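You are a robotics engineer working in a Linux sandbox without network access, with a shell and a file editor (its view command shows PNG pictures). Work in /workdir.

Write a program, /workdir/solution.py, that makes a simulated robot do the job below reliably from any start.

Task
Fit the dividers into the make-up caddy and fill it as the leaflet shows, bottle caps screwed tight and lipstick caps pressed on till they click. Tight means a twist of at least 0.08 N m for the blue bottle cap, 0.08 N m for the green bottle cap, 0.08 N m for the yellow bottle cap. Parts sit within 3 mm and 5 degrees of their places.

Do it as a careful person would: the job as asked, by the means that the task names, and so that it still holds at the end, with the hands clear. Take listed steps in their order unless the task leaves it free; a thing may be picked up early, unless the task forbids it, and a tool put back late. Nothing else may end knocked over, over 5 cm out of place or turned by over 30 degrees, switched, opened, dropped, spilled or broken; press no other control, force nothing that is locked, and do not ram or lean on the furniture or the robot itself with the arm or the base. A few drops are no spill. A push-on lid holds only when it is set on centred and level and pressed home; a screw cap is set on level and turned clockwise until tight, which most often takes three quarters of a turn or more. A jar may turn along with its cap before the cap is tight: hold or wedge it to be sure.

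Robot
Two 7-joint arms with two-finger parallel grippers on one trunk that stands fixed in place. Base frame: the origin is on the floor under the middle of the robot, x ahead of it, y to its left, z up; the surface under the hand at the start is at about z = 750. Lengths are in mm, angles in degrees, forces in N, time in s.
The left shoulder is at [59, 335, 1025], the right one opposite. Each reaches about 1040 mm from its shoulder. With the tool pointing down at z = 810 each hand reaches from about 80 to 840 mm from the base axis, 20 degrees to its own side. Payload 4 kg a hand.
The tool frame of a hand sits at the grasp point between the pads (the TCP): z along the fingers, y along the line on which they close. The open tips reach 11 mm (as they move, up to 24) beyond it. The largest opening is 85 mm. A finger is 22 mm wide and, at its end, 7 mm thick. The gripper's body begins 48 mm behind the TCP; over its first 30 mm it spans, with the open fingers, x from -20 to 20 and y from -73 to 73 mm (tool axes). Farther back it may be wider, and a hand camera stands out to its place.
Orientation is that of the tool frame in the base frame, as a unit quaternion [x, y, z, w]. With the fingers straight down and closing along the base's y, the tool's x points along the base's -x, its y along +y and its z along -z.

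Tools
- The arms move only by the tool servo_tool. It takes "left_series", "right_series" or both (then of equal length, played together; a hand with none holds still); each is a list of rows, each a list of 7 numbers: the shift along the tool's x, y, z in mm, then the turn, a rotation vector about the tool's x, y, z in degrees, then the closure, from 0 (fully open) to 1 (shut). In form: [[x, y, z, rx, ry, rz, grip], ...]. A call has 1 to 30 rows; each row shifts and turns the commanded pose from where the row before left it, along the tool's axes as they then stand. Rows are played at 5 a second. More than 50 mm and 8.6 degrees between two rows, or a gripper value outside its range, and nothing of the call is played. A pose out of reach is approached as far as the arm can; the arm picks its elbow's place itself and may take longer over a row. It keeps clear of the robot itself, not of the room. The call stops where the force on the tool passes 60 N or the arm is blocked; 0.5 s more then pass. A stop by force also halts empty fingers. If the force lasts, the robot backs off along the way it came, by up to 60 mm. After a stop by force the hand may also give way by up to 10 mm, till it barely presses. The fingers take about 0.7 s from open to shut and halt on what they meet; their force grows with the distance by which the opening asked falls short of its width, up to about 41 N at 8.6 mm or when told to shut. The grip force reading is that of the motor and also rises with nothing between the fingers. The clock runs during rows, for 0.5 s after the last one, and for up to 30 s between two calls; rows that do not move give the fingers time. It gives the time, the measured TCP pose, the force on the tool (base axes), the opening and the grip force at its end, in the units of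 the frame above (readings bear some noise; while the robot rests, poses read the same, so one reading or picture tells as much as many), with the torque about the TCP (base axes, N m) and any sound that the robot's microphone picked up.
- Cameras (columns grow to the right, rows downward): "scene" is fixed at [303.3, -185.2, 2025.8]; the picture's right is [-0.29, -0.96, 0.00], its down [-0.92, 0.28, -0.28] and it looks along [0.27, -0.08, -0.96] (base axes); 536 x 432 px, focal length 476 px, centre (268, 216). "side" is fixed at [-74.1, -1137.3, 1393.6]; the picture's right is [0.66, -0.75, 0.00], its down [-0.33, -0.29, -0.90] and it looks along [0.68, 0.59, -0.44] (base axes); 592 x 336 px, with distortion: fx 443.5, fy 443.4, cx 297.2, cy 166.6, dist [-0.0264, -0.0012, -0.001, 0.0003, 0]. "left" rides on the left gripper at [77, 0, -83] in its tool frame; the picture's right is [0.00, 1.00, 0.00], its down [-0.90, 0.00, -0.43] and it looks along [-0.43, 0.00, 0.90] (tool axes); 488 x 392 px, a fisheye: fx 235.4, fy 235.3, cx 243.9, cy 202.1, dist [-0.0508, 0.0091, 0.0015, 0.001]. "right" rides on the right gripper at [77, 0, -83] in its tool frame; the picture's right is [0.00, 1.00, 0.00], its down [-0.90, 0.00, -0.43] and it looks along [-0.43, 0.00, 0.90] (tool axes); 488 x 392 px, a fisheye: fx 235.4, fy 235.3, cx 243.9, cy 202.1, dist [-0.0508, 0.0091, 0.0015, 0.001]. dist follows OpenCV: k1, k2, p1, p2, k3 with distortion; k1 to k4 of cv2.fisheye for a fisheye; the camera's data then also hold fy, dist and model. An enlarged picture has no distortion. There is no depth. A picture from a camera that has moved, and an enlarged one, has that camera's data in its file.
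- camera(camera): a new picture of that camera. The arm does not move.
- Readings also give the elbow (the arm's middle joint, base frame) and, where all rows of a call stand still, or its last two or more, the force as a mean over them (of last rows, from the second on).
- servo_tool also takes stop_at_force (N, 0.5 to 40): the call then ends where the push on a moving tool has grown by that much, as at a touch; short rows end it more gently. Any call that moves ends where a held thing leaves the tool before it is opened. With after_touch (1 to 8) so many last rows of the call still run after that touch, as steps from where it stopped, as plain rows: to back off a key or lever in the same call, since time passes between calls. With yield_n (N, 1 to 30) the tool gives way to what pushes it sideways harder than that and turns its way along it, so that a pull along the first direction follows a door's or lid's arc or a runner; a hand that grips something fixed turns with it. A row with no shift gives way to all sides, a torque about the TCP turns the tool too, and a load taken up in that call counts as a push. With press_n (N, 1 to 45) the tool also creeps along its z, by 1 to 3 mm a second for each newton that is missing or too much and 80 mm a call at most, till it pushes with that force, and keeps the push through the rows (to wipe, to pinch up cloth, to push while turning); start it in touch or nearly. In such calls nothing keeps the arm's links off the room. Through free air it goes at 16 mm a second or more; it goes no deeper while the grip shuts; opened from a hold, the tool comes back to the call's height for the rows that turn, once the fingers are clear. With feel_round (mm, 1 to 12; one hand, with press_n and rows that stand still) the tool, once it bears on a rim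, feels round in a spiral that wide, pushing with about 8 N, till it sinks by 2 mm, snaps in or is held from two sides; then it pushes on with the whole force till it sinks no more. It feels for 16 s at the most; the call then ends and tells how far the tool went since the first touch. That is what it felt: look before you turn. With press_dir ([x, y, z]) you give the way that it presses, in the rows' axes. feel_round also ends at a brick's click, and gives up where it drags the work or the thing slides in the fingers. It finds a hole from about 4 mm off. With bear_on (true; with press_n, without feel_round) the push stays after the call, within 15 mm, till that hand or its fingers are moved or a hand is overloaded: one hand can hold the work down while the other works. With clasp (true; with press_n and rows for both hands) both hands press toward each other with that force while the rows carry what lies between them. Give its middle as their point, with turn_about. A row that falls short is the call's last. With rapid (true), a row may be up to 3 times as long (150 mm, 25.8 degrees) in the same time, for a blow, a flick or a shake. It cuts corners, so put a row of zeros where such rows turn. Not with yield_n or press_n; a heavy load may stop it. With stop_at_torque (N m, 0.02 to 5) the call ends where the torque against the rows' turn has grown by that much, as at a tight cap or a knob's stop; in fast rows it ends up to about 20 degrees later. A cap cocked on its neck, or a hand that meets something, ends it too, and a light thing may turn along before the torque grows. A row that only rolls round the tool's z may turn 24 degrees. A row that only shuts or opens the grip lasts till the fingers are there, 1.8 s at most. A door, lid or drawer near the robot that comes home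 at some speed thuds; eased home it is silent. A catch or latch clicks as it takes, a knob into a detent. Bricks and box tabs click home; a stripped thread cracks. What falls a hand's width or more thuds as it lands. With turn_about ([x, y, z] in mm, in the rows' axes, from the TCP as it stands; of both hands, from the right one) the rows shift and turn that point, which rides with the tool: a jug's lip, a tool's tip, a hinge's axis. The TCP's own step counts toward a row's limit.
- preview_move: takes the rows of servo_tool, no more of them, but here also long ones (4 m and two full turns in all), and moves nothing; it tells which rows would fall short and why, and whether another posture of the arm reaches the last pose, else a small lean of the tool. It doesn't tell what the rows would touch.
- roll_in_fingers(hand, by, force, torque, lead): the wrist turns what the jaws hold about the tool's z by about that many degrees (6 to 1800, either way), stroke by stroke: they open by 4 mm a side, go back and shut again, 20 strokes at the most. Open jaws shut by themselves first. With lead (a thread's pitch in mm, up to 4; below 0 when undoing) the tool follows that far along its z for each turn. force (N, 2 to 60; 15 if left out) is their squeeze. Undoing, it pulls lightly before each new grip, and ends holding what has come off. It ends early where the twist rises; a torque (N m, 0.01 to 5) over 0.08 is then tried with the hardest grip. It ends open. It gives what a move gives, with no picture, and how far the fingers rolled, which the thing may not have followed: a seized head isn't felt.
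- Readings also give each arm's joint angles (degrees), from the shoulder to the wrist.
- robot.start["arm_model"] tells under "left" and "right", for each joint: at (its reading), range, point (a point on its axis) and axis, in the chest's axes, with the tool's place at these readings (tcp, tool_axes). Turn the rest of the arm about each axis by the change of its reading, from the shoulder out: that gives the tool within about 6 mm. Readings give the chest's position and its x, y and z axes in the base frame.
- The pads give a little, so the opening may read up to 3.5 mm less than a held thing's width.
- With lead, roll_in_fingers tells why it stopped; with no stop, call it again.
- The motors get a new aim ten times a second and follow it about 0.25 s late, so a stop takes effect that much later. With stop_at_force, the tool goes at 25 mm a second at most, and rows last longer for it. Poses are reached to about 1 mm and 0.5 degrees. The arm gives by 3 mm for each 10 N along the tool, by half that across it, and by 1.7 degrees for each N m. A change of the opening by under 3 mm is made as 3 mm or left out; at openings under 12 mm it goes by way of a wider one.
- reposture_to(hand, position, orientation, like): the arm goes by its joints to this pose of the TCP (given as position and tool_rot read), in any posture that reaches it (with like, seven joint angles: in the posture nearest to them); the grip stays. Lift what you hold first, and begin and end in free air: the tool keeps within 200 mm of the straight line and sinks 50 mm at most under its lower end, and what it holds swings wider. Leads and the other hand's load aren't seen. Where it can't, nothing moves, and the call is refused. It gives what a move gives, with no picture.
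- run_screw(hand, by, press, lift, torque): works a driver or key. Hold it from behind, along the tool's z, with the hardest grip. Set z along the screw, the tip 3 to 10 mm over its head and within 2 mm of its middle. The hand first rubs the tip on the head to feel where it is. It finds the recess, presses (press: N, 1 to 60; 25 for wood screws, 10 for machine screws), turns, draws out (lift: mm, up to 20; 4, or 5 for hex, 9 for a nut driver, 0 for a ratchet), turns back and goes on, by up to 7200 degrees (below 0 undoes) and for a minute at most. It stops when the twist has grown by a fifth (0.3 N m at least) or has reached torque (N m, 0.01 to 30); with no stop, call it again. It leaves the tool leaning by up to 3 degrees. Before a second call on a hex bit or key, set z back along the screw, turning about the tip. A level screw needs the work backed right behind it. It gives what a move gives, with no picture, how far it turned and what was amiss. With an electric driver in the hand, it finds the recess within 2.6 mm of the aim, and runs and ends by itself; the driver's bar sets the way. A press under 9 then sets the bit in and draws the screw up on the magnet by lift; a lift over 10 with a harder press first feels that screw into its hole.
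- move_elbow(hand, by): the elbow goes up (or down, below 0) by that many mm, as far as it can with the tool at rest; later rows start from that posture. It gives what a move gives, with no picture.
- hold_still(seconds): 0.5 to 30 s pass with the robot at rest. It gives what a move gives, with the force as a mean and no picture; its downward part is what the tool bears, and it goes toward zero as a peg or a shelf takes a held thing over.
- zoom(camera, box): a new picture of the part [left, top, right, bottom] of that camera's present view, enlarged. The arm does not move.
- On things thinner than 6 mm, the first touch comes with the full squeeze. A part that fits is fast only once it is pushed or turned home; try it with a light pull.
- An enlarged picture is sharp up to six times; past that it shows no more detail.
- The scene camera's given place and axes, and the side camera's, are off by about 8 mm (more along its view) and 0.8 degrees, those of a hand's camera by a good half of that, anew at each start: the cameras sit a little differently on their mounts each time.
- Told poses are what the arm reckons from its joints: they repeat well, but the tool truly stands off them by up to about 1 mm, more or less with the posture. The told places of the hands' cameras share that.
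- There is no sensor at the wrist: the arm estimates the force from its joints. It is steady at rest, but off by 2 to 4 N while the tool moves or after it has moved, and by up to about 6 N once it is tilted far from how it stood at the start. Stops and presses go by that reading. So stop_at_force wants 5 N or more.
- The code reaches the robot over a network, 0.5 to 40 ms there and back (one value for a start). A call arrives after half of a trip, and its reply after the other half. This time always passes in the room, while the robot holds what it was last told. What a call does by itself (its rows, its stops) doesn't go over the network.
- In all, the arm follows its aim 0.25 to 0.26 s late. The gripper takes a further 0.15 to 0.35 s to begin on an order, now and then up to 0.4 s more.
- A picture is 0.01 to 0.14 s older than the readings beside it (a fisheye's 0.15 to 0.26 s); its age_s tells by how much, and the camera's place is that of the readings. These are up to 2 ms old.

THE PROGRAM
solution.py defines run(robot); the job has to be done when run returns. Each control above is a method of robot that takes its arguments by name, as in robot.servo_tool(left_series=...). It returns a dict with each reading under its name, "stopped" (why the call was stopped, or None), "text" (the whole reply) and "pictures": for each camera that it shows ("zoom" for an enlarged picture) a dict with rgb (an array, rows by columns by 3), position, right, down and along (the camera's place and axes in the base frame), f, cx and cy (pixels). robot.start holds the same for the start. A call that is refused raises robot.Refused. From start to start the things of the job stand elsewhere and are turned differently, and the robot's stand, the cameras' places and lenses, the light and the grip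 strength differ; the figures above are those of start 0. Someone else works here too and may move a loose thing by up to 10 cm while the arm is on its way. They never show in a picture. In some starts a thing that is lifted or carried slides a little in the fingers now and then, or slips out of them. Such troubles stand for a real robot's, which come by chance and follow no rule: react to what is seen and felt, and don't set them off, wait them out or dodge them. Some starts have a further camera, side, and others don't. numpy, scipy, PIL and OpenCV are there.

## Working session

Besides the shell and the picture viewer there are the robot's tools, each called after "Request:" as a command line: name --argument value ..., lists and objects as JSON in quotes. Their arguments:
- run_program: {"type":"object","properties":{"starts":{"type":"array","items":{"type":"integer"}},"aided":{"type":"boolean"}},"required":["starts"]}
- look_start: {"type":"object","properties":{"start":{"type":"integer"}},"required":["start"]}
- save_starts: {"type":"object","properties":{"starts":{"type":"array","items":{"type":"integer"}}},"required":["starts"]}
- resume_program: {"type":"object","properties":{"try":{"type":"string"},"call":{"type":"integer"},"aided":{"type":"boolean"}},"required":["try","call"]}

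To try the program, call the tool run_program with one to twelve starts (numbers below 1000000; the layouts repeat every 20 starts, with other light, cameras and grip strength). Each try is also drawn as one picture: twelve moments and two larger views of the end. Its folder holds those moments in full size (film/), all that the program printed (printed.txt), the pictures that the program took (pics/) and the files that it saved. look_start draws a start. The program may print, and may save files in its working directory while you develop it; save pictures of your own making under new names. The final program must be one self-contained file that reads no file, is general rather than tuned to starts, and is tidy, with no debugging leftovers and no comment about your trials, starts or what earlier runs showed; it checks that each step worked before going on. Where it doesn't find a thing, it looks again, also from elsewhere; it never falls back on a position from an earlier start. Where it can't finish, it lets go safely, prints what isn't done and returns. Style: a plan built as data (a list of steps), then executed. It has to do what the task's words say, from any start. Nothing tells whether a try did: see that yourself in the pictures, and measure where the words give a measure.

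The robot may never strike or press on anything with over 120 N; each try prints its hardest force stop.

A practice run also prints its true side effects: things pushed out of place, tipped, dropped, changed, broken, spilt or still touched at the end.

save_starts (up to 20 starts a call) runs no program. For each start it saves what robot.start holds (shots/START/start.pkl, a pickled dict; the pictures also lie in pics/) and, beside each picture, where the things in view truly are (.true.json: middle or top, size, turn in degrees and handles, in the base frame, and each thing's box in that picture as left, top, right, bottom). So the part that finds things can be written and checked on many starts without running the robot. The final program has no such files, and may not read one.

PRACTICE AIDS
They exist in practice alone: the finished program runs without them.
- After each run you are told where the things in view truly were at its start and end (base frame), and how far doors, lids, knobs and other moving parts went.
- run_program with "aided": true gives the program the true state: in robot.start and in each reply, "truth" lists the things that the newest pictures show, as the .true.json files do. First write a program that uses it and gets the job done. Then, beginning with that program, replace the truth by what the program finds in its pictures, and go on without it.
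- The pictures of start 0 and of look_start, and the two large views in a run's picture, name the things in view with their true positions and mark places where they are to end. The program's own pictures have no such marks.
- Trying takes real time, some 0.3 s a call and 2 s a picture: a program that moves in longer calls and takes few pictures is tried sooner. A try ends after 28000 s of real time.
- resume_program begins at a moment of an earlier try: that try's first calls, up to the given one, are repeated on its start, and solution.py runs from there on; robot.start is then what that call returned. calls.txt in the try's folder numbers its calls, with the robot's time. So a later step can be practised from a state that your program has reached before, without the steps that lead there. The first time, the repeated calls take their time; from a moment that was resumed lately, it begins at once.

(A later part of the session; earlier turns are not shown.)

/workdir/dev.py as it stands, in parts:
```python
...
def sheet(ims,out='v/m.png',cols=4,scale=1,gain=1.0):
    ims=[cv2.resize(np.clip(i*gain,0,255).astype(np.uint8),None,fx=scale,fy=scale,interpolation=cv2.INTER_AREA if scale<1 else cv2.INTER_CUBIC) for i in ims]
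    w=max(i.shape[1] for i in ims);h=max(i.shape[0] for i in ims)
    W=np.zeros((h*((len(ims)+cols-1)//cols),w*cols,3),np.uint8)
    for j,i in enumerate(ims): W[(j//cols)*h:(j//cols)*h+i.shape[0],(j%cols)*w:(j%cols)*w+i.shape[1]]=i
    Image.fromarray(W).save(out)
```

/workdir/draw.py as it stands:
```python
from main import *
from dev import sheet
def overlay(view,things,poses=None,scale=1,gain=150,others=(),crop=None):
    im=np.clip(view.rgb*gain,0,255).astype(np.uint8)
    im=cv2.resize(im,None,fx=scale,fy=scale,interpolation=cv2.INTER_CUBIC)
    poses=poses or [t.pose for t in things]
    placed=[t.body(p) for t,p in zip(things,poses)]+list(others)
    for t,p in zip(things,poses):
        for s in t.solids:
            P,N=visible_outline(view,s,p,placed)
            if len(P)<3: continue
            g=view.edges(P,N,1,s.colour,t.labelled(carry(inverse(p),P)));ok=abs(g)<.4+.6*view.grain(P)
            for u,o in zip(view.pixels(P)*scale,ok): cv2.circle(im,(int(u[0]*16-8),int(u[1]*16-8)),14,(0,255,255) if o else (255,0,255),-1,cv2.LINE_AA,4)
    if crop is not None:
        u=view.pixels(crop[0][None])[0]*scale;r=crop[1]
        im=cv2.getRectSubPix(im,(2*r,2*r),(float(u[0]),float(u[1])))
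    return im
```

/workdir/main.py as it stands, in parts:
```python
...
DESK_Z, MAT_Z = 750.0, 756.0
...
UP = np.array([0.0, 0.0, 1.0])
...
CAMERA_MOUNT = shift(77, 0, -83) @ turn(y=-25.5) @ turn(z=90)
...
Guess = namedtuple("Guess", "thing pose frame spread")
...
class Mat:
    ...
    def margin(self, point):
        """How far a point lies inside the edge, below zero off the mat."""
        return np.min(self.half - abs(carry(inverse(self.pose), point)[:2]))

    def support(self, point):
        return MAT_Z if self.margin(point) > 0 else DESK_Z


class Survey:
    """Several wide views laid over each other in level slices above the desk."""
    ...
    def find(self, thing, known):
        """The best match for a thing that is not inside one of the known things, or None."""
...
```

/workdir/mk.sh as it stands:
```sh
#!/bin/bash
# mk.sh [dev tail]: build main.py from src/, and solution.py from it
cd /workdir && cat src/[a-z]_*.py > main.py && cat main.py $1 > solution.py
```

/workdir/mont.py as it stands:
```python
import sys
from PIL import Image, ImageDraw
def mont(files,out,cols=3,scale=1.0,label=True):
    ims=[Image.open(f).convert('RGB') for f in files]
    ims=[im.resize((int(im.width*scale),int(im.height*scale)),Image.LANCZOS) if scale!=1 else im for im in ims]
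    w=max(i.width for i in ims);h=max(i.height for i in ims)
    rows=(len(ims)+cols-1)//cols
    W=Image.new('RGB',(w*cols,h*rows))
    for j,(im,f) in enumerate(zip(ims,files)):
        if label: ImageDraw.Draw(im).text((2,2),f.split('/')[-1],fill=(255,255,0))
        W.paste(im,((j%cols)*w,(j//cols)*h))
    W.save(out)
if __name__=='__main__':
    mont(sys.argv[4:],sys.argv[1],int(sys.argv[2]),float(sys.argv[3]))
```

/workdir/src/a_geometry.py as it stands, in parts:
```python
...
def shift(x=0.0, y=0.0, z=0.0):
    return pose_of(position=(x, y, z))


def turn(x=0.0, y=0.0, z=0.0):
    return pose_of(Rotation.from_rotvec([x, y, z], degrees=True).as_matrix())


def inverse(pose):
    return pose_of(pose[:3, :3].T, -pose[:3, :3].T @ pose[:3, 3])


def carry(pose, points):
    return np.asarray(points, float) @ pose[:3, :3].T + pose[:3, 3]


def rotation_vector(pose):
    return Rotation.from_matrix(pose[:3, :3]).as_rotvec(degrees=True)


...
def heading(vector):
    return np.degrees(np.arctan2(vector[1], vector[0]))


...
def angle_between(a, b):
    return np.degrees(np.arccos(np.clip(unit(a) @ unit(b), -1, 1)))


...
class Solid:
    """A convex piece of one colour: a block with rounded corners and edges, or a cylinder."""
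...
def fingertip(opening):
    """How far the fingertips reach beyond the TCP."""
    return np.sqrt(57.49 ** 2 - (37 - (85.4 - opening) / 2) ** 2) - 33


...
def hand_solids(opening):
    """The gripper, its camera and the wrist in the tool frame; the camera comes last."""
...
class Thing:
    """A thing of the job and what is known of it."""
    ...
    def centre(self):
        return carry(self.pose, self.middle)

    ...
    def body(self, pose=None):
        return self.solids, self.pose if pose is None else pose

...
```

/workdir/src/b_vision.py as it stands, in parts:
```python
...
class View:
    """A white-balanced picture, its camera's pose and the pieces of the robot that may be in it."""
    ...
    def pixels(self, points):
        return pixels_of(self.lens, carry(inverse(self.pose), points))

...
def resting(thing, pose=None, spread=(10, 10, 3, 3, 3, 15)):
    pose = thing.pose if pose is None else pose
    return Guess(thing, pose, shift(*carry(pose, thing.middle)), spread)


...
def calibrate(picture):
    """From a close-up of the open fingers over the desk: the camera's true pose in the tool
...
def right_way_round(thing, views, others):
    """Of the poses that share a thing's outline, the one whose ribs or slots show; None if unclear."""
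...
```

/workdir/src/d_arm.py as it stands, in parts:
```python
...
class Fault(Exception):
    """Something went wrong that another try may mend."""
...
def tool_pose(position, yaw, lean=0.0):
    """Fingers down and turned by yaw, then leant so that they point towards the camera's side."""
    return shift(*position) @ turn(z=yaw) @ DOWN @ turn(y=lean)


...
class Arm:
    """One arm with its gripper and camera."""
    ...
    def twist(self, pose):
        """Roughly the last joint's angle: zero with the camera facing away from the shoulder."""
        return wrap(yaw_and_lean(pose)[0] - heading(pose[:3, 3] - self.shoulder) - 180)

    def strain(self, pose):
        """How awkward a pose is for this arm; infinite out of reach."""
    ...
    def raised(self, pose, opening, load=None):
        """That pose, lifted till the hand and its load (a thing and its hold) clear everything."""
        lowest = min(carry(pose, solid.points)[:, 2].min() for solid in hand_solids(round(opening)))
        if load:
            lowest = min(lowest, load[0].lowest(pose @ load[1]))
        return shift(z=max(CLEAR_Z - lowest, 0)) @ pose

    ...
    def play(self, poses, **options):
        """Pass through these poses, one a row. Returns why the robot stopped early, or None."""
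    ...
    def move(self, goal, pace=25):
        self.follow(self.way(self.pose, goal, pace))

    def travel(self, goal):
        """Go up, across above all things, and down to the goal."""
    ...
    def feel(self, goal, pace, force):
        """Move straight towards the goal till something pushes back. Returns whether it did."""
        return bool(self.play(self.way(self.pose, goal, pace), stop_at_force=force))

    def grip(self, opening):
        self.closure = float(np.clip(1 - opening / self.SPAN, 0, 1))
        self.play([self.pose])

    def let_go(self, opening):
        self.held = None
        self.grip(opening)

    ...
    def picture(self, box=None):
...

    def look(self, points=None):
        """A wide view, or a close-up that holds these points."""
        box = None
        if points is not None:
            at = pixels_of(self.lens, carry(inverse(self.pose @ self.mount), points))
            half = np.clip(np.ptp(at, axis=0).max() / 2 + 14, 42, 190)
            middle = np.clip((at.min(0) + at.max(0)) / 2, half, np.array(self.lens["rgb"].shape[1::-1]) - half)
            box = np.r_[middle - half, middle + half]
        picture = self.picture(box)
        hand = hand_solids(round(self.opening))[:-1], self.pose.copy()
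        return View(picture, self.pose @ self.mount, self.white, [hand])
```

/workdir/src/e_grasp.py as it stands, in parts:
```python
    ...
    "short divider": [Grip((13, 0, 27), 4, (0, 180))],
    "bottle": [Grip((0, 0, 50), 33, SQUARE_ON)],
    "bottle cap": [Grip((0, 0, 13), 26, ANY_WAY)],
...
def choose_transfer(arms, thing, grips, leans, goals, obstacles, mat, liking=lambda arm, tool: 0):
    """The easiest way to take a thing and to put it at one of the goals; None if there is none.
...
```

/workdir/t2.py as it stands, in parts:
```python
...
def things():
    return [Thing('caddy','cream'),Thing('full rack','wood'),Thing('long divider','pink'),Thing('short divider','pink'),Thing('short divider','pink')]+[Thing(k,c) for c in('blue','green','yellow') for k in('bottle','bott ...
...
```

```bash
cd /workdir && python3 - <<'E'
s=open('src/d_arm.py').read()
s=s.replace('''    def look(self, points=None):
        """A wide view, or a close-up that holds these points."""''','''    def look(self, points=None, at_load=False):
        """A wide view, or a close-up that holds these points."""''')
s=s.replace('''        hand = hand_solids(round(self.opening))[:-1], self.pose.copy()
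        return View(picture, self.pose @ self.mount, self.white, [hand])
''','''        hands = [(hand_solids(round(self.opening))[:-1], self.pose.copy())]
        if self.held and not at_load:
            hands.append(self.held.body(self.pose @ self.hold))
        return View(picture, self.pose @ self.mount, self.white, hands)
''')
s=s.replace('''    def grip(self, opening):
        self.closure = float(np.clip(1 - opening / self.SPAN, 0, 1))
        self.play([self.pose])
''','''    def grip(self, opening):
        closure = float(np.clip(1 - opening / self.SPAN, 0, 1))
        if closure != self.closure:
            self.closure = closure
            self.play([self.pose])
''')
open('src/d_arm.py','w').write(s)
E
cat > src/f_job.py <<'E'


# ------------------------------------------------------------------ the job

FLOOR = 3.0  # the caddy's floor above its foot
BOTTLES = {"blue": -44, "green": 0, "yellow": 44}  # places along the caddy
LIPSTICKS = {"red": -44, "orange": 0, "purple": 44}
THINGS = {"caddy": ("caddy", "cream"), "rack": ("rack", "wood"), "long divider": ("long divider", "pink"),
          "first short divider": ("short divider", "pink"), "second short divider": ("short divider", "pink"),
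          **{f"{c} {kind}": (kind, c) for c in BOTTLES for kind in ("bottle", "bottle cap")},
          **{f"{c} {kind}": (kind, c) for c in LIPSTICKS for kind in ("lipstick", "lipstick cap")}}

# What is done, with which part, to which other thing, and the part's place in that thing's frame.
Step = namedtuple("Step", "action part base place")
PLAN = [
    Step("set_out", "caddy", None, None),
    Step("slot_in", "long divider", "caddy", shift(0, -5, FLOOR)),
    Step("slot_in", "first short divider", "caddy", shift(-22, 0, FLOOR) @ turn(z=90)),
    Step("slot_in", "second short divider", "caddy", shift(22, 0, FLOOR) @ turn(z=90)),
    *[Step("stand_in", f"{c} bottle", "caddy", shift(x, 17, FLOOR)) for c, x in BOTTLES.items()],
    *[Step("screw_on", f"{c} bottle cap", f"{c} bottle", shift(z=63)) for c in BOTTLES],
    *[Step("stand_in", f"{c} lipstick", "caddy", shift(x, -22, FLOOR)) for c, x in LIPSTICKS.items()],
    *[Step("press_on", f"{c} lipstick cap", f"{c} lipstick", shift(z=40)) for c in LIPSTICKS]]

# Turns about its own axis that leave a thing as good as before.
SYMMETRY = {"caddy": (0, 180), "long divider": (0, 180), "short divider": (0,), "bottle": SQUARE_ON}
WORK_X = 365.0  # the free strip of desk in front of the mat, where both arms reach straight down
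LEANS = (0, 8, -8, 16, -16)


class Job:
    """What is known of the desk, and the ways of handling the things on it."""

    def __init__(self, robot):
        self.arms = [Arm(robot, "left"), Arm(robot, "right")]
        self.things = {name: Thing(*what) for name, what in THINGS.items()}
        self.caddy = self.things["caddy"]
        self.mat, self.out = None, set(self.arms)

    def use(self, arm):
        """Make room for this arm by parking the other."""
        for other in self.out - {arm}:
            other.travel(tool_pose((370, 340 * other.side, 930), 130 * other.side))
        self.out = {arm} - {None}
        return arm

    def others(self, *things):
        return [t for t in self.things.values() if t.pose is not None and t not in things
                and not any(t is arm.held for arm in self.arms)]

    def bodies_near(self, thing):
        return [t.body() for t in self.others(thing) if np.linalg.norm(t.centre - thing.centre) < 130]

    def set_pose(self, thing, pose):
        """Record a thing's pose; what is fitted to it goes along."""
        thing.pose = pose
        for other in self.things.values():
            if other.base is thing:
                self.set_pose(other, pose @ other.place)

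    # looking

    def calibrate_cameras(self):
        for arm in self.arms:
            self.use(arm).grip(Arm.SPAN)
            for x, y in ((350, 100), (330, 160), (370, 60)):
                arm.travel(tool_pose((x, y * arm.side, 830), 90 * arm.side, 33))
                match, arm.white = calibrate(arm.picture((124, 192, 364, 382)))
                arm.mount = match.pose
                if match.score > 0.8:
                    break
            else:
                raise Fault(f"the {arm.name} camera cannot be calibrated")

    def survey(self):
        """Wide views of the whole mat, first from in front and then from above."""
        views = []
        for arm in self.arms[::-1]:
            self.use(arm).grip(Arm.SPAN)
            for y in (230, 60):
                arm.travel(tool_pose((480, y * arm.side - 20, 960), 30 * arm.side, -20))
                views.append(arm.look())
        self.mat = self.mat or Survey(views).mat
        if self.mat is None:
            raise Fault("the mat is not to be seen")
        for arm in self.arms:
            self.use(arm)
            for y in (80, 260):
                x, y, _ = carry(self.mat.pose, (-30, y * arm.side, 0))
                arm.travel(tool_pose((x, y, 960), 180, 15))
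                views.append(arm.look())
        return Survey(views, self.mat if len(self.others()) else None)

    def find_all(self):
        survey = self.survey()
        self.mat = survey.mat
        for name, thing in self.things.items():
            match = survey.find(Thing("full rack", "wood") if name == "rack" else thing, self.others(thing))
            if match and match.score > 0.35:
                thing.pose = match.pose
                self.settle(thing)

    def settle(self, thing):
        """Take a thing that stands well on the mat or well off it to be exactly upright."""
        foot = thing.pose[:3, 3]
        height = MAT_Z + 6 if "divider" in thing.kind else self.mat.support(foot)
        level_ground = thing.size[0] > 50 or abs(self.mat.margin(foot)) > 0.7 * thing.size[0]
        thing.steady = thing.tilt < 13 and level_ground and abs(foot[2] - height) < 5
        if thing.steady:
            thing.pose = shift(*thing.centre[:2], height) @ turn(z=heading(thing.pose[:, 0]))

    def measure(self, thing, views, spread, reaches=(5, 2.5, 1.2), least=0.5):
        """Fit a resting thing afresh."""
        match, = fit([resting(thing, spread=spread)], views, self.bodies_near(thing), reaches)
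        if match.score < least:
            raise Fault(f"the {thing} is not where it was")
        self.set_pose(thing, match.pose)

    def vantage(self, point, eye):
        """The arm and pose that best bring a camera to eye, looking at the point."""
        options = []
        for arm, yaw, lean in itertools.product(self.arms, range(0, 360, 20), range(-15, 50, 15)):
            tool = tool_pose((0, 0, 0), yaw, lean)
            tool = arm.raised(shift(*eye - carry(tool, CAMERA_MOUNT[:3, 3])) @ tool, arm.opening)
            aside = angle_between(carry(inverse(tool @ CAMERA_MOUNT), point), np.array([0, -0.25, 1]))
            change = np.linalg.norm(rotation_vector(inverse(arm.pose) @ tool))
            options.append((arm.strain(tool) + (aside / 18) ** 2 + change / 60 + 2 * (arm not in self.out), arm, tool))
        cost, arm, tool = min(options, key=lambda option: option[0])
        if cost == np.inf:
            raise Fault("no camera can be brought there")
        return arm, tool

    def close_up(self, thing, offset):
        arm, tool = self.vantage(thing.centre, thing.centre + offset)
        self.use(arm).travel(tool)
        return arm.look(carry(thing.pose, thing.corners))

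    def orient(self, thing, offsets):
        """Find out which way round a caddy or a divider stands."""
        views = []
        for offset in offsets:
            views.append(self.close_up(thing, thing.pose[:3, :3] @ offset))
            self.measure(thing, views[::-1], (4, 4, 0.5, 0.5, 0.5, 3))
            pose = right_way_round(thing, views, self.bodies_near(thing))
            if pose is not None:
                return self.set_pose(thing, pose)
        raise Fault(f"cannot tell which way round the {thing} is")

    # taking and putting

    def plan(self, thing, grips, leans, goals, **options):
        obstacles = np.vstack([carry(other.pose, other.skin) for other in self.others(thing)])
        return choose_transfer(self.arms, thing, grips[thing.kind], leans, goals, obstacles, self.mat, **options)

    def take(self, thing, transfer):
        arm, opening = self.use(transfer.arm), transfer.width + 2 * FINGER_GAP
        arm.grip(opening)
        tool = thing.pose @ transfer.grasp
        tips = carry(tool, [(x, 0, fingertip(opening)) for x in (-11, 11)])[:, 2].min()
        rise = carry(thing.pose, thing.skin)[:, 2].max() + 10 - tips
        arm.travel(shift(z=rise) @ tool)
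        view = arm.look(carry(thing.pose, thing.corners))
        self.measure(thing, [view], (5, 5, 0.7, 0.5, 0.5, 5))
        tool = thing.pose @ transfer.grasp
        arm.move(shift(z=rise) @ tool)
        if arm.feel(tool, 5, 10):
            raise Fault(f"the fingers met something on the way to the {thing}")
        arm.move(tool)
        arm.grip(transfer.width - 9)
        if abs(arm.opening - transfer.width) > 3.5:
            raise Fault(f"the {thing} is not between the fingers")
        hold = inverse(arm.pose) @ thing.pose
        pinch = inverse(transfer.grasp)
        arm.held, arm.hold = thing, shift(hold[0, 3] - pinch[0, 3], 0, hold[2, 3] - pinch[2, 3]) @ pinch
        arm.move(shift(z=25) @ arm.pose, 8)

    def check_load(self, arm):
        """Measure how the thing lies in the fingers."""
        thing = arm.held
        view = arm.look(carry(thing.pose, thing.corners), at_load=True)
        guess = Guess(thing, arm.pose @ arm.hold, arm.pose @ shift(z=12), (2, 0.3, 2, 0.4, 3, 0.4))
        match, = fit([guess], [view], (), (4, 2, 1, 0.7))
        if match.score < 0.5:
            raise Fault(f"the {thing} has shifted in the fingers")
        arm.hold, thing.pose = inverse(arm.pose) @ match.pose, match.pose

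    def release(self, arm):
        arm.let_go(arm.opening + 2 * FINGER_GAP)
        arm.move(arm.raised(arm.pose, arm.opening), 12)

    def put_down(self, arm, goal):
        thing = arm.held
        arm.travel(shift(z=14) @ goal @ inverse(arm.hold))
        self.check_load(arm)
        arm.move(shift(z=6) @ goal @ inverse(arm.hold))
        arm.feel(shift(z=-4) @ goal @ inverse(arm.hold), 1.5, 6)
        self.release(arm)
        self.set_pose(thing, goal)
        self.settle(thing)

    def bring_near(self, thing):
        """Stand a thing on the free desk, from where it can be taken straight from above."""
        spots = [shift(WORK_X, y, DESK_Z) for y in (170, -170)]
        goals = [spot @ turn(z=yaw) for spot in spots for yaw in range(0, 360, 30)]
        transfer = self.plan(thing, MOVING_GRIPS, range(-70, 71, 10), goals)
        if transfer is None:
            raise Fault(f"there is no way to take the {thing}")
        self.take(thing, transfer)
        self.put_down(transfer.arm, transfer.goal)

    def fetch(self, part, base, place, leans, rise, **options):
        """Take a part and hold it lined up above its place. Returns the arm and the tool's goal."""
        def plan():
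            goals = [base.pose @ place @ turn(z=yaw) for yaw in SYMMETRY.get(part.kind, ANY_WAY)]
            return self.plan(part, WORKING_GRIPS, leans, goals, **options) if part.steady else None

        transfer = plan()
        if transfer is None:
            self.bring_near(part)
            transfer = plan()
        if transfer is None:
            raise Fault(f"there is no way to take the {part}")
        arm, place = transfer.arm, inverse(base.pose) @ transfer.goal
        self.take(part, transfer)

        def goal():
            return base.pose @ place @ inverse(arm.hold)

        spread = (5, 5, 0.3, 0.1, 0.1, 5)
        arm.travel(arm.raised(shift(*goal()[:2, 0] * -55) @ goal(), arm.opening, (part, arm.hold)))
        first = arm.look(carry(base.pose, base.corners))
        self.measure(base, [first], spread)
        arm.travel(shift(z=rise) @ goal())
        self.check_load(arm)
        self.measure(base, [arm.look(carry(base.pose, base.corners)), first], spread, (2, 1))
        arm.move(shift(z=rise - 4) @ goal())
        part.place = place
        return arm, goal()

    def leave(self, arm, base):
        part = arm.held
        self.release(arm)
        part.base = base
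        self.set_pose(base, base.pose)

    # the steps

    def set_out(self, caddy, *_):
        goals = [shift(WORK_X, 0, DESK_Z) @ turn(z=yaw) for yaw in (90, 270)]
        transfer = self.plan(caddy, WORKING_GRIPS, LEANS + (24, -24), goals)
        if transfer is None:
            raise Fault("there is no way to take the caddy")
        self.take(caddy, transfer)
        self.put_down(transfer.arm, transfer.goal)
        self.orient(caddy, [(20, 0, 170), (-40, 0, 170), (70, 0, 170)])

    def slot_in(self, divider, caddy, place):
        if divider.kind == "short divider":
            side = -np.sign(divider.pose[1, 1])
            self.orient(divider, [(0, side * 110, 150), (20, side * 130, 140)])
        arm, goal = self.fetch(divider, caddy, place, LEANS, 45)
        arm.feel(shift(z=-4) @ goal, 2, 10)
        if arm.pose[2, 3] - goal[2, 3] > 2:
            raise Fault(f"the {divider} does not go in")
        self.leave(arm, caddy)

    def stand_in(self, part, caddy, place):
        arm, goal = self.fetch(part, caddy, place, LEANS[:3], 45)
        arm.feel(shift(z=6) @ goal, 5, 10)
        arm.feel(shift(z=-4) @ goal, 1.5, 6)
        if arm.pose[2, 3] - goal[2, 3] > 2:
            raise Fault(f"the {part} does not go in")
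        self.leave(arm, caddy)

    def screw_on(self, cap, bottle, place):
        arm, goal = self.fetch(cap, bottle, place, [0], 22, liking=lambda arm, tool: (150 - arm.twist(tool)) / 30)
        arm.feel(shift(z=-2) @ goal, 1.5, 6)
        raise Fault("todo")

    def press_on(self, cap, lipstick, place):
        arm, goal = self.fetch(cap, lipstick, place, [0], 41)
        raise Fault("todo")


def run(robot):
    job = Job(robot)
    job.calibrate_cameras()
    job.find_all()
    for step in PLAN:
        getattr(job, step.action)(job.things[step.part], job.things.get(step.base), step.place)
E
cat > tail.py <<'E'


# ==== development logging
import pickle, time, traceback
np.set_printoptions(precision=1, suppress=True, linewidth=200)
LOG, FITS, JOBS, TRUTH, NCALL = [], [], [], {}, [0]
def log(*a): LOG.append(f"[{NCALL[0]}] " + " ".join(str(round(float(x), 2)) if isinstance(x, (float, np.floating)) else str(x) for x in a))
def tname(t): return {'caddy':'cream make-up caddy','bottle':t.colour+' lotion bottle','long divider':'long pink divider','short divider':'short pink divider'}.get(t.kind,str(t))
class Spy:
    def __init__(s, r): s.r, s.start, s.Refused = r, r.start, r.Refused
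    def __getattr__(s, name):
        def call(**kw):
            o = getattr(s.r, name)(**kw); NCALL[0] += 1
            if 'truth' in o: TRUTH['now'] = o['truth']
            if name in ('servo_tool', 'roll_in_fingers', 'reposture_to'):
                h = kw.get('hand') or [k for k in kw if k.endswith('series')][0][:-7]
                opt = {k: v for k, v in kw.items() if not k.endswith('series')}
                extra = [l for l in o['text'].split('\n') if not l.startswith(('left_', 'right_', 'time', 'chest'))]
                log('  ', h[0], len(kw.get(h + '_series', [])), opt or '', 't', o['time'], np.array(o[h + '_position']), 'F', np.array(o[h + '_ft_force']), 'Mz', o[h + '_moment'][2], 'w', o[h + '_grip_width'], o[h + '_grasp_force'], 'j7', o[h + '_joint angles'][6], ' | '.join(extra)[:260])
            return o
        return call
_fit = fit
def fit(guesses, views, others=(), reaches=(6, 3, 1.5, 1), **kw):
    out = _fit(guesses, views, others, reaches, **kw)
    g, m = guesses[0], out[0]
    if not views[0].wide and g.thing.kind != 'fingers':
        t = g.thing; c = carry(m.pose, t.middle); d = inverse(g.frame) @ m.pose @ inverse(g.pose) @ g.frame
        tt = [x for x in TRUTH.get('now', []) if x['name'] == tname(t)]
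        x = min(tt, key=lambda x: np.linalg.norm(c - x['centre'])) if tt else None
        log('fit', len(FITS), t, 'views', len(views), 'score', m.score, 'moved', d[:3, 3], rotation_vector(d), 'at', c, *(('err', c - x['centre'], 'tilt', x['tilt']) if x else ()))
        keep = lambda v: (dict(v.lens), v.pose, v.white, v.hands)
        FITS.append(dict(kind=t.kind, colour=t.colour, guess=g[1:], pose=m.pose, score=m.score, views=[VIEWS.setdefault(id(v), (v, keep(v)))[1] for v in views], others=list(others), reaches=reaches, truth=x))
    return out
VIEWS = {}
_vi = View.__init__
def vi(s, picture, pose, white, hands=()): _vi(s, picture, pose, white, hands); s.white = white
View.__init__ = vi
def trace(cls, name):
    f = getattr(cls, name)
    def g(s, *a, **k):
        if cls is Job and not JOBS: JOBS.append(s)
        log(name, *[x for x in a if isinstance(x, (Thing, str))], 'cpu', round(time.process_time()))
        o = f(s, *a, **k)
        if name == 'plan': log('  plan ->', o and (o.arm.name, 'lean', round(angle_between((a[0].pose @ o.grasp)[:3, 2], -UP)), 'twist', round(o.arm.twist(a[0].pose @ o.grasp)), round(o.arm.twist(o.goal @ o.grasp))))
        return o
    setattr(cls, name, g)
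for n in TRACE if 'TRACE' in dir() else 'calibrate_cameras find_all plan take put_down bring_near set_out slot_in stand_in screw_on press_on orient'.split(): trace(Job, n)
_run = run
def plain(o):
    if isinstance(o, Solid): return dict(o.__dict__)
    if isinstance(o, (list, tuple)): return [plain(x) for x in o]
    return o
def run(robot):
    try: _run(Spy(robot))
    except Exception: print(traceback.format_exc()[-700:]); log(traceback.format_exc())
    finally:
        open('log.txt', 'w').write('\n'.join(LOG))
        for f in FITS: f['others'] = plain(f['others']); f['views'] = [(v[0], v[1], v[2], plain(v[3])) for v in f['views']]
        pickle.dump(FITS, open('fits.pkl', 'wb'))
        if JOBS: pickle.dump(dict(things={n: {k: v for k, v in t.__dict__.items() if k in ('pose', 'place', 'steady')} for n, t in JOBS[0].things.items()}, arms=[(a.mount, a.white) for a in JOBS[0].arms]), open('state.pkl', 'wb'))
E
./mk.sh tail.py && python3 -c "import solution"
```

```text
(no output)
```

Request:
run_program --starts '[0]' --aided true

```text
start 0: the program ran to its end; ended at 128 s after 72 calls; force stops 0; side effects: caddy long is still touched; picture: runs/012_start0/film.png
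truly, at the start (base frame, mm): cream make-up caddy middle [613.0, -8.0, 775.0], turned 97.0 degrees; long pink divider middle [756.0, 247.0, 780.0], turned -93.0 degrees; short pink divider middle [754.0, 199.0, 780.0], turned -93.0 degrees; short pink divider middle [752.0, 151.0, 780.0], turned -93.0 degrees; red lipstick middle [545.0, 282.0, 791.0], turned -18.0 degrees; orange lipstick middle [620.0, 112.0, 791.0], turned -112.0 degrees; purple lipstick middle [780.0, -51.0, 791.0], turned -65.0 degrees; blue lotion bottle middle [786.0, -302.0, 792.0], turned 108.0 degrees; green lotion bottle middle [547.0, -312.0, 792.0], turned -108.0 degrees; yellow lotion bottle middle [694.0, -87.0, 792.0], turned -90.0 degrees; red lipstick cap middle [693.0, -371.0, 773.0], turned 135.0 degrees; orange lipstick cap middle [647.0, -211.0, 773.0], turned -115.0 degrees; purple lipstick cap middle [559.0, -380.0, 773.0], turned 82.0 degrees; blue bottle cap middle [709.0, -155.0, 766.0], turned -21.0 degrees; green bottle cap middle [584.0, 189.0, 766.0], turned -168.0 degrees; yellow bottle cap middle [753.0, -211.0, 766.0], turned 115.0 degrees
truly, at the end (base frame, mm): cream make-up caddy middle [364.0, 1.0, 769.0], turned 90.0 degrees; long pink divider middle [370.0, 1.0, 776.0], turned -180.0 degrees; short pink divider middle [754.0, 199.0, 780.0], turned -93.0 degrees; short pink divider middle [752.0, 151.0, 780.0], turned -93.0 degrees; red lipstick middle [545.0, 282.0, 791.0], turned -18.0 degrees; orange lipstick middle [620.0, 112.0, 791.0], turned -112.0 degrees; purple lipstick middle [780.0, -51.0, 791.0], turned -65.0 degrees; blue lotion bottle middle [786.0, -302.0, 792.0], turned 108.0 degrees; green lotion bottle middle [547.0, -312.0, 792.0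], turned -108.0 degrees; yellow lotion bottle middle [694.0, -87.0, 792.0], turned -90.0 degrees; red lipstick cap middle [693.0, -371.0, 773.0], turned 135.0 degrees; orange lipstick cap middle [647.0, -211.0, 773.0], turned -115.0 degrees; purple lipstick cap middle [559.0, -380.0, 773.0], turned 82.0 degrees; blue bottle cap middle [709.0, -155.0, 766.0], turned -21.0 degrees; green bottle cap middle [584.0, 189.0, 766.0], turned -168.0 degrees; yellow bottle cap middle [753.0, -211.0, 766.0], turned 115.0 degrees
Traceback (most recent call last):
  File "solution.py", line 1192, in run
    try: _run(Spy(robot))
         ~~~~^^^^^^^^^^^^
  File "solution.py", line 1138, in run
    getattr(job, step.action)(job.things[step.part], job.things.get(step.base), step.place)
    ~~~~~~~~~~~~~~~~~~~~~~~~~^^^^^^^^^^^^^^^^^^^^^^^^^^^^^^^^^^^^^^^^^^^^^^^^^^^^^^^^^^^^^^
  File "solution.py", line 1181, in g
    o = f(s, *a, **k)
  File "solution.py", line 1112, in slot_in
    raise Fault(f"the {divider} does not go in")
<run_path>.Fault: the pink long divider does not go in
```

```bash
cd /workdir && sed -n '/find_all/,$p' runs/012_start0/log.txt | sed -n '12,60p' | cut -c1-330
```

```text
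[34] set_out cream caddy cpu 16
[34] plan cream caddy cpu 16
[34]   plan -> ('right', 'lean', 0, 'twist', 66, 39)
[34] take cream caddy cpu 16
[35]    r 1  t 71.0 [ 623.3 -301.6  959.6] F [-1.   0.6  1.8] Mz 0.12 w 16.8 0.1 j7 -18.7 right joints allow a turn about the tool's z of: [220.0, -220.0]
[36]    r 19  t 75.3 [573.3 -13.  828.4] F [-1.1 -0.3 -0.1] Mz 0.1 w 16.8 0.0 j7 41.9 right joints allow a turn about the tool's z of: [270.0, -140.0]
[38] fit 0 cream caddy views 1 score 0.95 moved [ 1.  -0.2  0.1] [-0.1  0.  -0.1] at [613.2  -8.5 775.1] err [ 0.2 -0.5  0.1] tilt 0
[39]    r 2  t 77.3 [574.3 -13.2 828.8] F [-2.1 -0.1 -0.3] Mz 0.18 w 16.8 0.1 j7 42.0 right joints allow a turn about the tool's z of: [270.0, -140.0]
[40]    r 7 {'stop_at_force': 10} t 79.3 [574.4 -13.8 796.1] F [-1.2 -0.6  1.2] Mz 0.25 w 16.8 0.0 j7 40.7 right joints allow a turn about the tool's z of: [270.0, -140.0]
[41]    r 2  t 80.2 [573.1 -13.9 797.1] F [-1.1 -0.3  1.6] Mz 0.13 w 16.8 0.1 j7 41.0 right joints allow a turn about the tool's z of: [270.0, -140.0]
[42]    r 1  t 81.5 [573.5 -13.8 797. ] F [-1.5 -1.   1.4] Mz 0.06 w 5.0 39.0 j7 41.0 right joints allow a turn about the tool's z of: [270.0, -140.0]
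[43]    r 5  t 83.1 [573.8 -13.5 821.8] F [-0.5 -0.1 -3.1] Mz 0.13 w 5.0 38.8 j7 42.0 right joints allow a turn about the tool's z of: [270.0, -140.0]
[43] put_down cpu 17
[44]    r 21  t 87.8 [324.6  -1.1 803.5] F [-2.  -0.7 -1.5] Mz 0.22 w 5.0 38.8 j7 2.9 right joints allow a turn about the tool's z of: [270.0, -200.0]
[46] fit 1 cream caddy views 1 score 0.92 moved [-0.3 -0.2  1.3] [ 0.1 -0.3  0.1] at [364.2  -1.  780.7] err [ 0.2  0.  -1.3] tilt 0
[47]    r 2  t 89.8 [326.1   0.1 797.9] F [-2.1  1.  -2.4] Mz 0.3 w 5.0 38.6 j7 2.5 right joints allow a turn about the tool's z of: [270.0, -200.0]
[48]    r 7 {'stop_at_force': 6} t 92.0 [325.2   0.7 791.2] F [-1.5 -1.  -1.3] Mz 0.13 w 5.0 39.0 j7 2.1 right joints allow a turn about the tool's z of: [270.0, -200.0] | stopped in row 7 (right hand): the force on the tool changed by as much as was asked; the commanded pose now lies on the row's line, as far along as the tool 
[49]    r 1  t 93.1 [325.3   0.8 791.3] F [-1.  -1.3  1. ] Mz 0.13 w 16.8 0.1 j7 2.1 right joints allow a turn about the tool's z of: [270.0, -200.0]
[50]    r 8  t 95.3 [325.5  -0.3 872.1] F [-0.9 -0.6  0.1] Mz 0.1 w 16.8 0.1 j7 9.4 right joints allow a turn about the tool's z of: [260.0, -200.0]
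[50] orient cream caddy cpu 17
[51]    r 3  t 96.5 [378.4 -55.7 872.7] F [-0.3 -0.5  0.8] Mz 0.07 w 16.8 0.0 j7 27.6 right joints allow a turn about the tool's z of: [300.0, -180.0]
[53] fit 2 cream caddy views 1 score 0.9 moved [-0.2  0.8  0.3] [ 0.1 -0.   0.1] at [364.8   0.8 769.3] err [ 0.8 -0.2  0.3] tilt 0
[53] slot_in pink long divider cream caddy cpu 17
[53] plan pink long divider cpu 17
[53]   plan -> ('left', 'lean', 8, 'twist', 4, -43)
[53] take pink long divider cpu 17
[54]    r 9  t 100.0 [ 370.1 -339.9  929.7] F [-1.5  0.6  0.4] Mz 0.1 w 16.8 0.1 j7 36.9 right joints allow a turn about the tool's z of: [230.0, -210.0]
[55]    l 1  t 101.3 [370.5 341.3 930.8] F [1.4 0.5 0.9] Mz -0.11 w 15.8 0.0 j7 48.1 left joints allow a turn about the tool's z of: [210.0, -230.0]
[56]    l 15  t 104.8 [752.8 247.4 833.4] F [ 0.5 -0.1  0.7] Mz -0.03 w 15.8 0.1 j7 -4.6 left joints allow a turn about the tool's z of: [200.0, -190.0]
[58] fit 3 pink long divider views 1 score 0.97 moved [-0.1 -0.5 -0.4] [-0.3 -0.1  0.2] at [755.8 246.9 779.6] err [-0.2 -0.1 -0.4] tilt 0
[59]    l 2  t 106.9 [754.1 247.5 832.9] F [ 0.5 -1.5  1.2] Mz -0.07 w 15.8 0.1 j7 -5.1 left joints allow a turn about the tool's z of: [200.0, -190.0]
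[60]    l 6 {'stop_at_force': 10} t 108.6 [752.5 246.8 804.8] F [ 0.4 -1.1 -0.9] Mz 0.02 w 15.8 0.1 j7 -5.2 left joints allow a turn about the tool's z of: [200.0, -190.0]
[61]    l 2  t 109.5 [753.9 247.1 805.6] F [ 1.5 -1.5 -0.7] Mz 0.02 w 15.8 0.0 j7 -5.3 left joints allow a turn about the tool's z of: [200.0, -190.0]
[62]    l 1  t 110.9 [753.9 247.1 805.6] F [ 1.9 -1.5 -0.6] Mz -0.03 w 4.0 37.2 j7 -5.3 left joints allow a turn about the tool's z of: [200.0, -190.0]
[63]    l 5  t 112.4 [754.2 246.7 830.8] F [ 0.5 -0.2 -1.4] Mz -0.12 w 4.0 36.9 j7 -5.3 left joints allow a turn about the tool's z of: [200.0, -190.0]
[64]    l 21  t 117.1 [369.4  57.9 892.1] F [0.4 0.2 1.3] Mz -0.06 w 4.0 37.0 j7 41.1 left joints allow a turn about the tool's z of: [190.0, -290.0]
[66] fit 4 cream caddy views 1 score 0.89 moved [-0.4 -0.2 -0.1] [-0. -0. -0.] at [364.3   0.6 769.2] err [ 0.3 -0.4  0.2] tilt 0
[67]    l 7  t 120.2 [367.9   2.6 842.4] F [0.9 0.4 0.9] Mz -0.09 w 4.0 36.8 j7 32.1 left joints allow a turn about the tool's z of: [190.0, -280.0]
[69] fit 5 pink long divider views 1 score 1.0 moved [-0.1 -0.1  0.1] [-0.  -0.7  0.3] at [368.1   0.9 816.4] err [-0.9 -0.1 -0.6] tilt 0
[70] fit 6 cream caddy views 2 score 0.93 moved [-0.4  0.2  0.1] [-0. -0. -0.] at [363.9   0.8 769.3] err [-0.1 -0.2  0.3] tilt 0
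[71]    l 2  t 122.3 [369.7   3.3 838. ] F [-0.4  0.   1.9] Mz -0.11 w 4.0 37.3 j7 32.1 left joints allow a turn about the tool's z of: [190.0, -280.0]
[72]    l 23 {'stop_at_force': 10} t 127.5 [369.2   3.1 801.7] F [-0.5  0.8  1.8] Mz -0.02 w 4.0 37.1 j7 30.5 left joints allow a turn about the tool's z of: [190.0, -280.0] | stopped in row 23 (left hand): the force on the tool changed by as much as was asked; the commanded pose now lies on the row's line, as far along as the t
[72] Traceback (most recent call last):
  File "solution.py", line 1192, in run
    try: _run(Spy(robot))
         ~~~~^^^^^^^^^^^^
  File "solution.py", line 1138, in run
    getattr(job, step.action)(job.things[step.part], job.things.get(step.base), step.place)
    ~~~~~~~~~~~~~~~~~~~~~~~~~^^^^^^^^^^^^^^^^^^^^^^^^^^^^^^^^^^^^^^^^^^^^^^^^^^^^^^^^^^^^^^
```

```bash
cd /workdir && ls runs/012_start0/film && cat > show.py <<'E'
"""show.py run i j k ...: overlay of logged fits"""
import sys,pickle,glob
from draw import *
def unplain(b):
    out=[]
    for solids,pose in b:
        ss=[]
        for d in solids: s=Solid.__new__(Solid);s.__dict__.update(d);ss.append(s)
        out.append((ss,pose))
    return out
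def load(run):
    F=pickle.load(open(glob.glob(f'runs/{run}*/fits.pkl')[0],'rb'))
    for f in F:
        f['views']=[View(v[0],v[1],v[2],unplain(v[3])) for v in f['views']];f['others']=unplain(f['others']);f['thing']=Thing(f['kind'],f['colour'])
    return F
if __name__=='__main__':
    F=load(sys.argv[1]);ims=[]
    for a in sys.argv[2:]:
        i,_,k=a.partition('.');f=F[int(i)];im=overlay(f['views'][int(k or 0)],[f['thing']],[f['pose']],others=f['others'])
        cv2.putText(im,f"{a} {f['score']:.2f}",(4,16),0,.5,(255,255,0));ims.append(im)
    sheet(ims,cols=min(4,len(ims)) if len(ims)!=6 else 3,scale=.85)
E
python3 show.py 012 3 4 5 6; python3 mont.py v/s.png 2 0.8 runs/012_start0/film/*end*
```

```text
00_0s.png
01_16s.png
02_21s.png
03_35s.png
04_47s.png
05_71s.png
06_76s.png
07_88s.png
08_100s.png
09_112s.png
10_120s.png
11_128s.pngTraceback (most recent call last):
  File "/workdir/mont.py", line 14, in <module>
    mont(sys.argv[4:],sys.argv[1],int(sys.argv[2]),float(sys.argv[3]))
    ~~~~^^^^^^^^^^^^^^^^^^^^^^^^^^^^^^^^^^^^^^^^^^^^^^^^^^^^^^^^^^^^^^
  File "/workdir/mont.py", line 4, in mont
    ims=[Image.open(f).convert('RGB') for f in files]
         ~~~~~~~~~~^^^
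    fp = builtins.open(filename, "rb")
FileNotFoundError: [Errno 2] No such file or directory: 'runs/012_start0/film/*end*'
```

View /workdir/v/m.png

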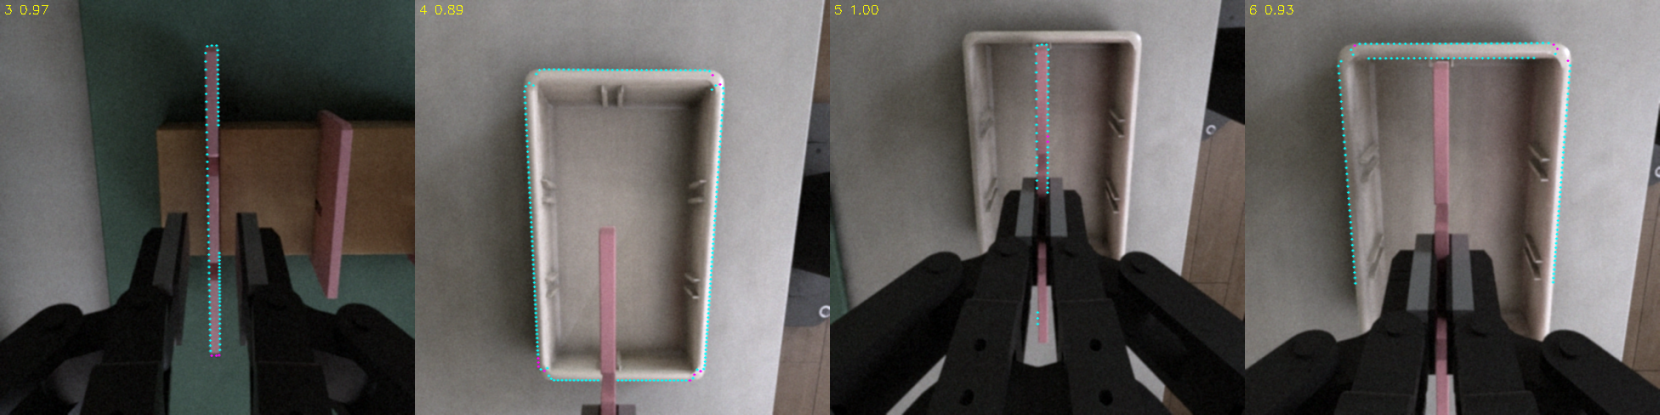

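```bash
cd /workdir && cat > t5.py <<'E'
from show import *
F=load('012');ims=[]
for i in (2,4):
  f=F[i];v=f['views'][0];im=cv2.resize(np.clip(v.rgb*190,0,255).astype(np.uint8),None,fx=2,fy=2,interpolation=cv2.INTER_CUBIC)
  for z,c in ((3,(255,0,0)),(8,(0,255,255))):
    P=[(x,y,z) for x in np.linspace(-64,64,17) for y in (-37,37)]+[(x,y,z) for y in np.linspace(-37,37,9) for x in (-64,64)]
    for u in v.pixels(carry(f['pose'],P))*2: cv2.circle(im,(int(u[0]),int(u[1])),1,c,-1)
  ims.append(im[100:940,200:780])
sheet(ims,cols=2)
E
python3 t5.py
```

```text
(no output)
```

View /workdir/v/m.png

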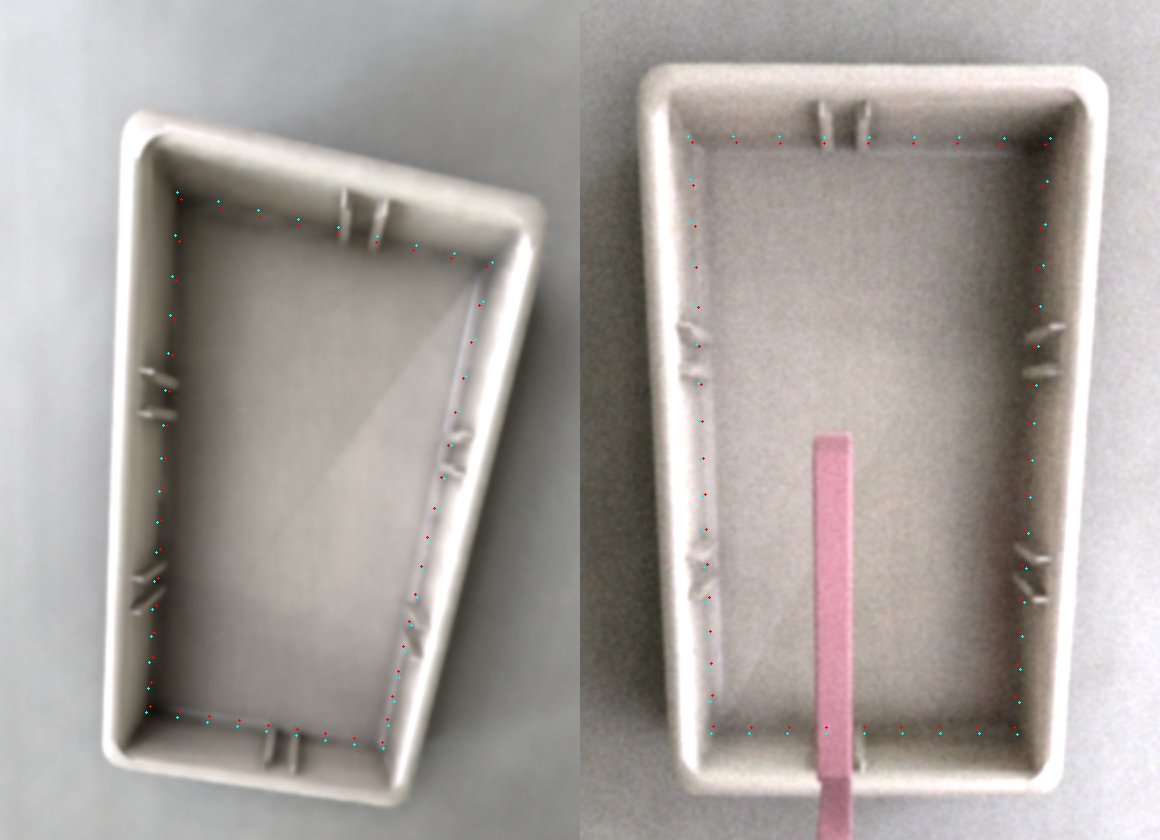

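```bash
cd /workdir && sed -i 's/^FLOOR = 3.0/FLOOR = 8.0/' src/f_job.py && python3 - <<'E'
s=open('src/f_job.py').read()
s=s.replace('''        arm.move(tool)
        arm.grip(transfer.width - 9)''','''        arm.grip(transfer.width - 9)''')
s=s.replace("LEANS, 45)","LEANS, 44)").replace("LEANS[:3], 45)","LEANS[:3], 46)")
s=s.replace("Grip((0, 0, 50), 33, SQUARE_ON)","Grip((0, 0, 50), 33, SQUARE_ON)")
open('src/f_job.py','w').write(s)
s=open('tail.py').read()
s=s.replace("if not l.startswith(('left_', 'right_', 'time', 'chest'))]","if not l.startswith(('left_', 'right_', 'time', 'chest')) and 'joints allow' not in l]\n                extra = [l.replace('; the commanded pose now lies on the row\\'s line, as far along as the tool got', '').replace('the force on the tool changed by as much as was asked', 'touch') for l in extra]")
open('tail.py','w').write(s)
E
./mk.sh tail.py
```

```text
(no output)
```

Request:
run_program --starts '[0]' --aided true

```text
start 0: the program ran to its end; ended at 127 s after 70 calls; force stops 0; side effects: caddy long is still touched; picture: runs/013_start0/film.png
truly, at the start (base frame, mm): cream make-up caddy middle [613.0, -8.0, 775.0], turned 97.0 degrees; long pink divider middle [756.0, 247.0, 780.0], turned -93.0 degrees; short pink divider middle [754.0, 199.0, 780.0], turned -93.0 degrees; short pink divider middle [752.0, 151.0, 780.0], turned -93.0 degrees; red lipstick middle [545.0, 282.0, 791.0], turned -18.0 degrees; orange lipstick middle [620.0, 112.0, 791.0], turned -112.0 degrees; purple lipstick middle [780.0, -51.0, 791.0], turned -65.0 degrees; blue lotion bottle middle [786.0, -302.0, 792.0], turned 108.0 degrees; green lotion bottle middle [547.0, -312.0, 792.0], turned -108.0 degrees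; yellow lotion bottle middle [694.0, -87.0, 792.0], turned -90.0 degrees; red lipstick cap middle [693.0, -371.0, 773.0], turned 135.0 degrees; orange lipstick cap middle [647.0, -211.0, 773.0], turned -115.0 degrees; purple lipstick cap middle [559.0, -380.0, 773.0], turned 82.0 degrees; blue bottle cap middle [709.0, -155.0, 766.0], turned -21.0 degrees; green bottle cap middle [584.0, 189.0, 766.0], turned -168.0 degrees; yellow bottle cap middle [753.0, -211.0, 766.0], turned 115.0 degrees
truly, at the end (base frame, mm): cream make-up caddy middle [364.0, 0.0, 769.0], turned 90.0 degrees; long pink divider middle [369.0, 0.0, 776.0], turned -179.0 degrees; short pink divider middle [754.0, 199.0, 780.0], turned -93.0 degrees; short pink divider middle [752.0, 151.0, 780.0], turned -93.0 degrees; red lipstick middle [545.0, 282.0, 791.0], turned -18.0 degrees; orange lipstick middle [620.0, 112.0, 791.0], turned -112.0 degrees; purple lipstick middle [780.0, -51.0, 791.0], turned -65.0 degrees; blue lotion bottle middle [786.0, -302.0, 792.0], turned 108.0 degrees; green lotion bottle middle [547.0, -312.0, 792.0], turned -108.0 degrees; yellow lotion bottle middle [694.0, -87.0, 792.0], turned -90.0 degrees; red lipstick cap middle [693.0, -371.0, 773.0], turned 135.0 degrees; orange lipstick cap middle [647.0, -211.0, 773.0], turned -115.0 degrees; purple lipstick cap middle [559.0, -380.0, 773.0], turned 82.0 degrees; blue bottle cap middle [709.0, -155.0, 766.0], turned -21.0 degrees; green bottle cap middle [584.0, 189.0, 766.0], turned -168.0 degrees; yellow bottle cap middle [753.0, -211.0, 766.0], turned 115.0 degrees
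Traceback (most recent call last):
  File "solution.py", line 1192, in run
    try: _run(Spy(robot))
         ~~~~^^^^^^^^^^^^
  File "solution.py", line 1137, in run
    getattr(job, step.action)(job.things[step.part], job.things.get(step.base), step.place)
    ~~~~~~~~~~~~~~~~~~~~~~~~~^^^^^^^^^^^^^^^^^^^^^^^^^^^^^^^^^^^^^^^^^^^^^^^^^^^^^^^^^^^^^^
  File "solution.py", line 1181, in g
    o = f(s, *a, **k)
  File "solution.py", line 1111, in slot_in
    raise Fault(f"the {divider} does not go in")
<run_path>.Fault: the pink long divider does not go in
```

```bash
cd /workdir && grep -v '^ *File\|^    ' runs/013_start0/log.txt | tail -12 | cut -c1-250
```

```text
[59]    l 6 {'stop_at_force': 10} t 109.6 [753.9 247.2 805.1] F [ 1.4 -1.2  0.5] Mz -0.06 w 15.8 0.0 j7 -5.4 
[60]    l 1  t 110.9 [753.9 247.1 805.1] F [ 1.4 -1.2  0.3] Mz -0.06 w 4.0 36.6 j7 -5.4 
[61]    l 5  t 112.4 [754.  247.1 830.6] F [ 0.2 -0.1 -1.1] Mz -0.12 w 4.0 36.5 j7 -5.4 
[62]    l 21  t 117.2 [368.5  57.9 890.4] F [ 0.6 -0.2  1.3] Mz -0.04 w 4.0 36.4 j7 41.0 
[64] fit 4 cream caddy views 1 score 0.9 moved [-0.5 -0.5 -0. ] [-0. -0. -0.] at [363.8  -0.1 769.2] err [-0.2 -0.1  0.2] tilt 0
[65]    l 7  t 120.2 [369.    2.3 845.4] F [1.1 0.2 1. ] Mz -0.11 w 4.0 36.9 j7 31.9 
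[67] fit 5 pink long divider views 1 score 0.98 moved [0.3 0.  0.7] [-0.  -0.6  0.3] at [369.1  -0.1 819.3] err [-0.9 -0.1  3.3] tilt 0
[68] fit 6 cream caddy views 2 score 0.92 moved [0.1 0.2 0.1] [-0.1 -0.  -0. ] at [363.9   0.1 769.3] err [-0.1  0.1  0.3] tilt 0
[69]    l 2  t 122.3 [368.1   2.4 841.9] F [-0.4  0.3  2.8] Mz -0.1 w 4.0 36.8 j7 32.5 
[70]    l 22 {'stop_at_force': 10} t 127.3 [368.7   2.3 805.6] F [-1.2  1.6  1.5] Mz 0.07 w 4.0 36.7 j7 29.9 stopped in row 22 (left hand): touch
[70] Traceback (most recent call last):
<run_path>.Fault: the pink long divider does not go in
```

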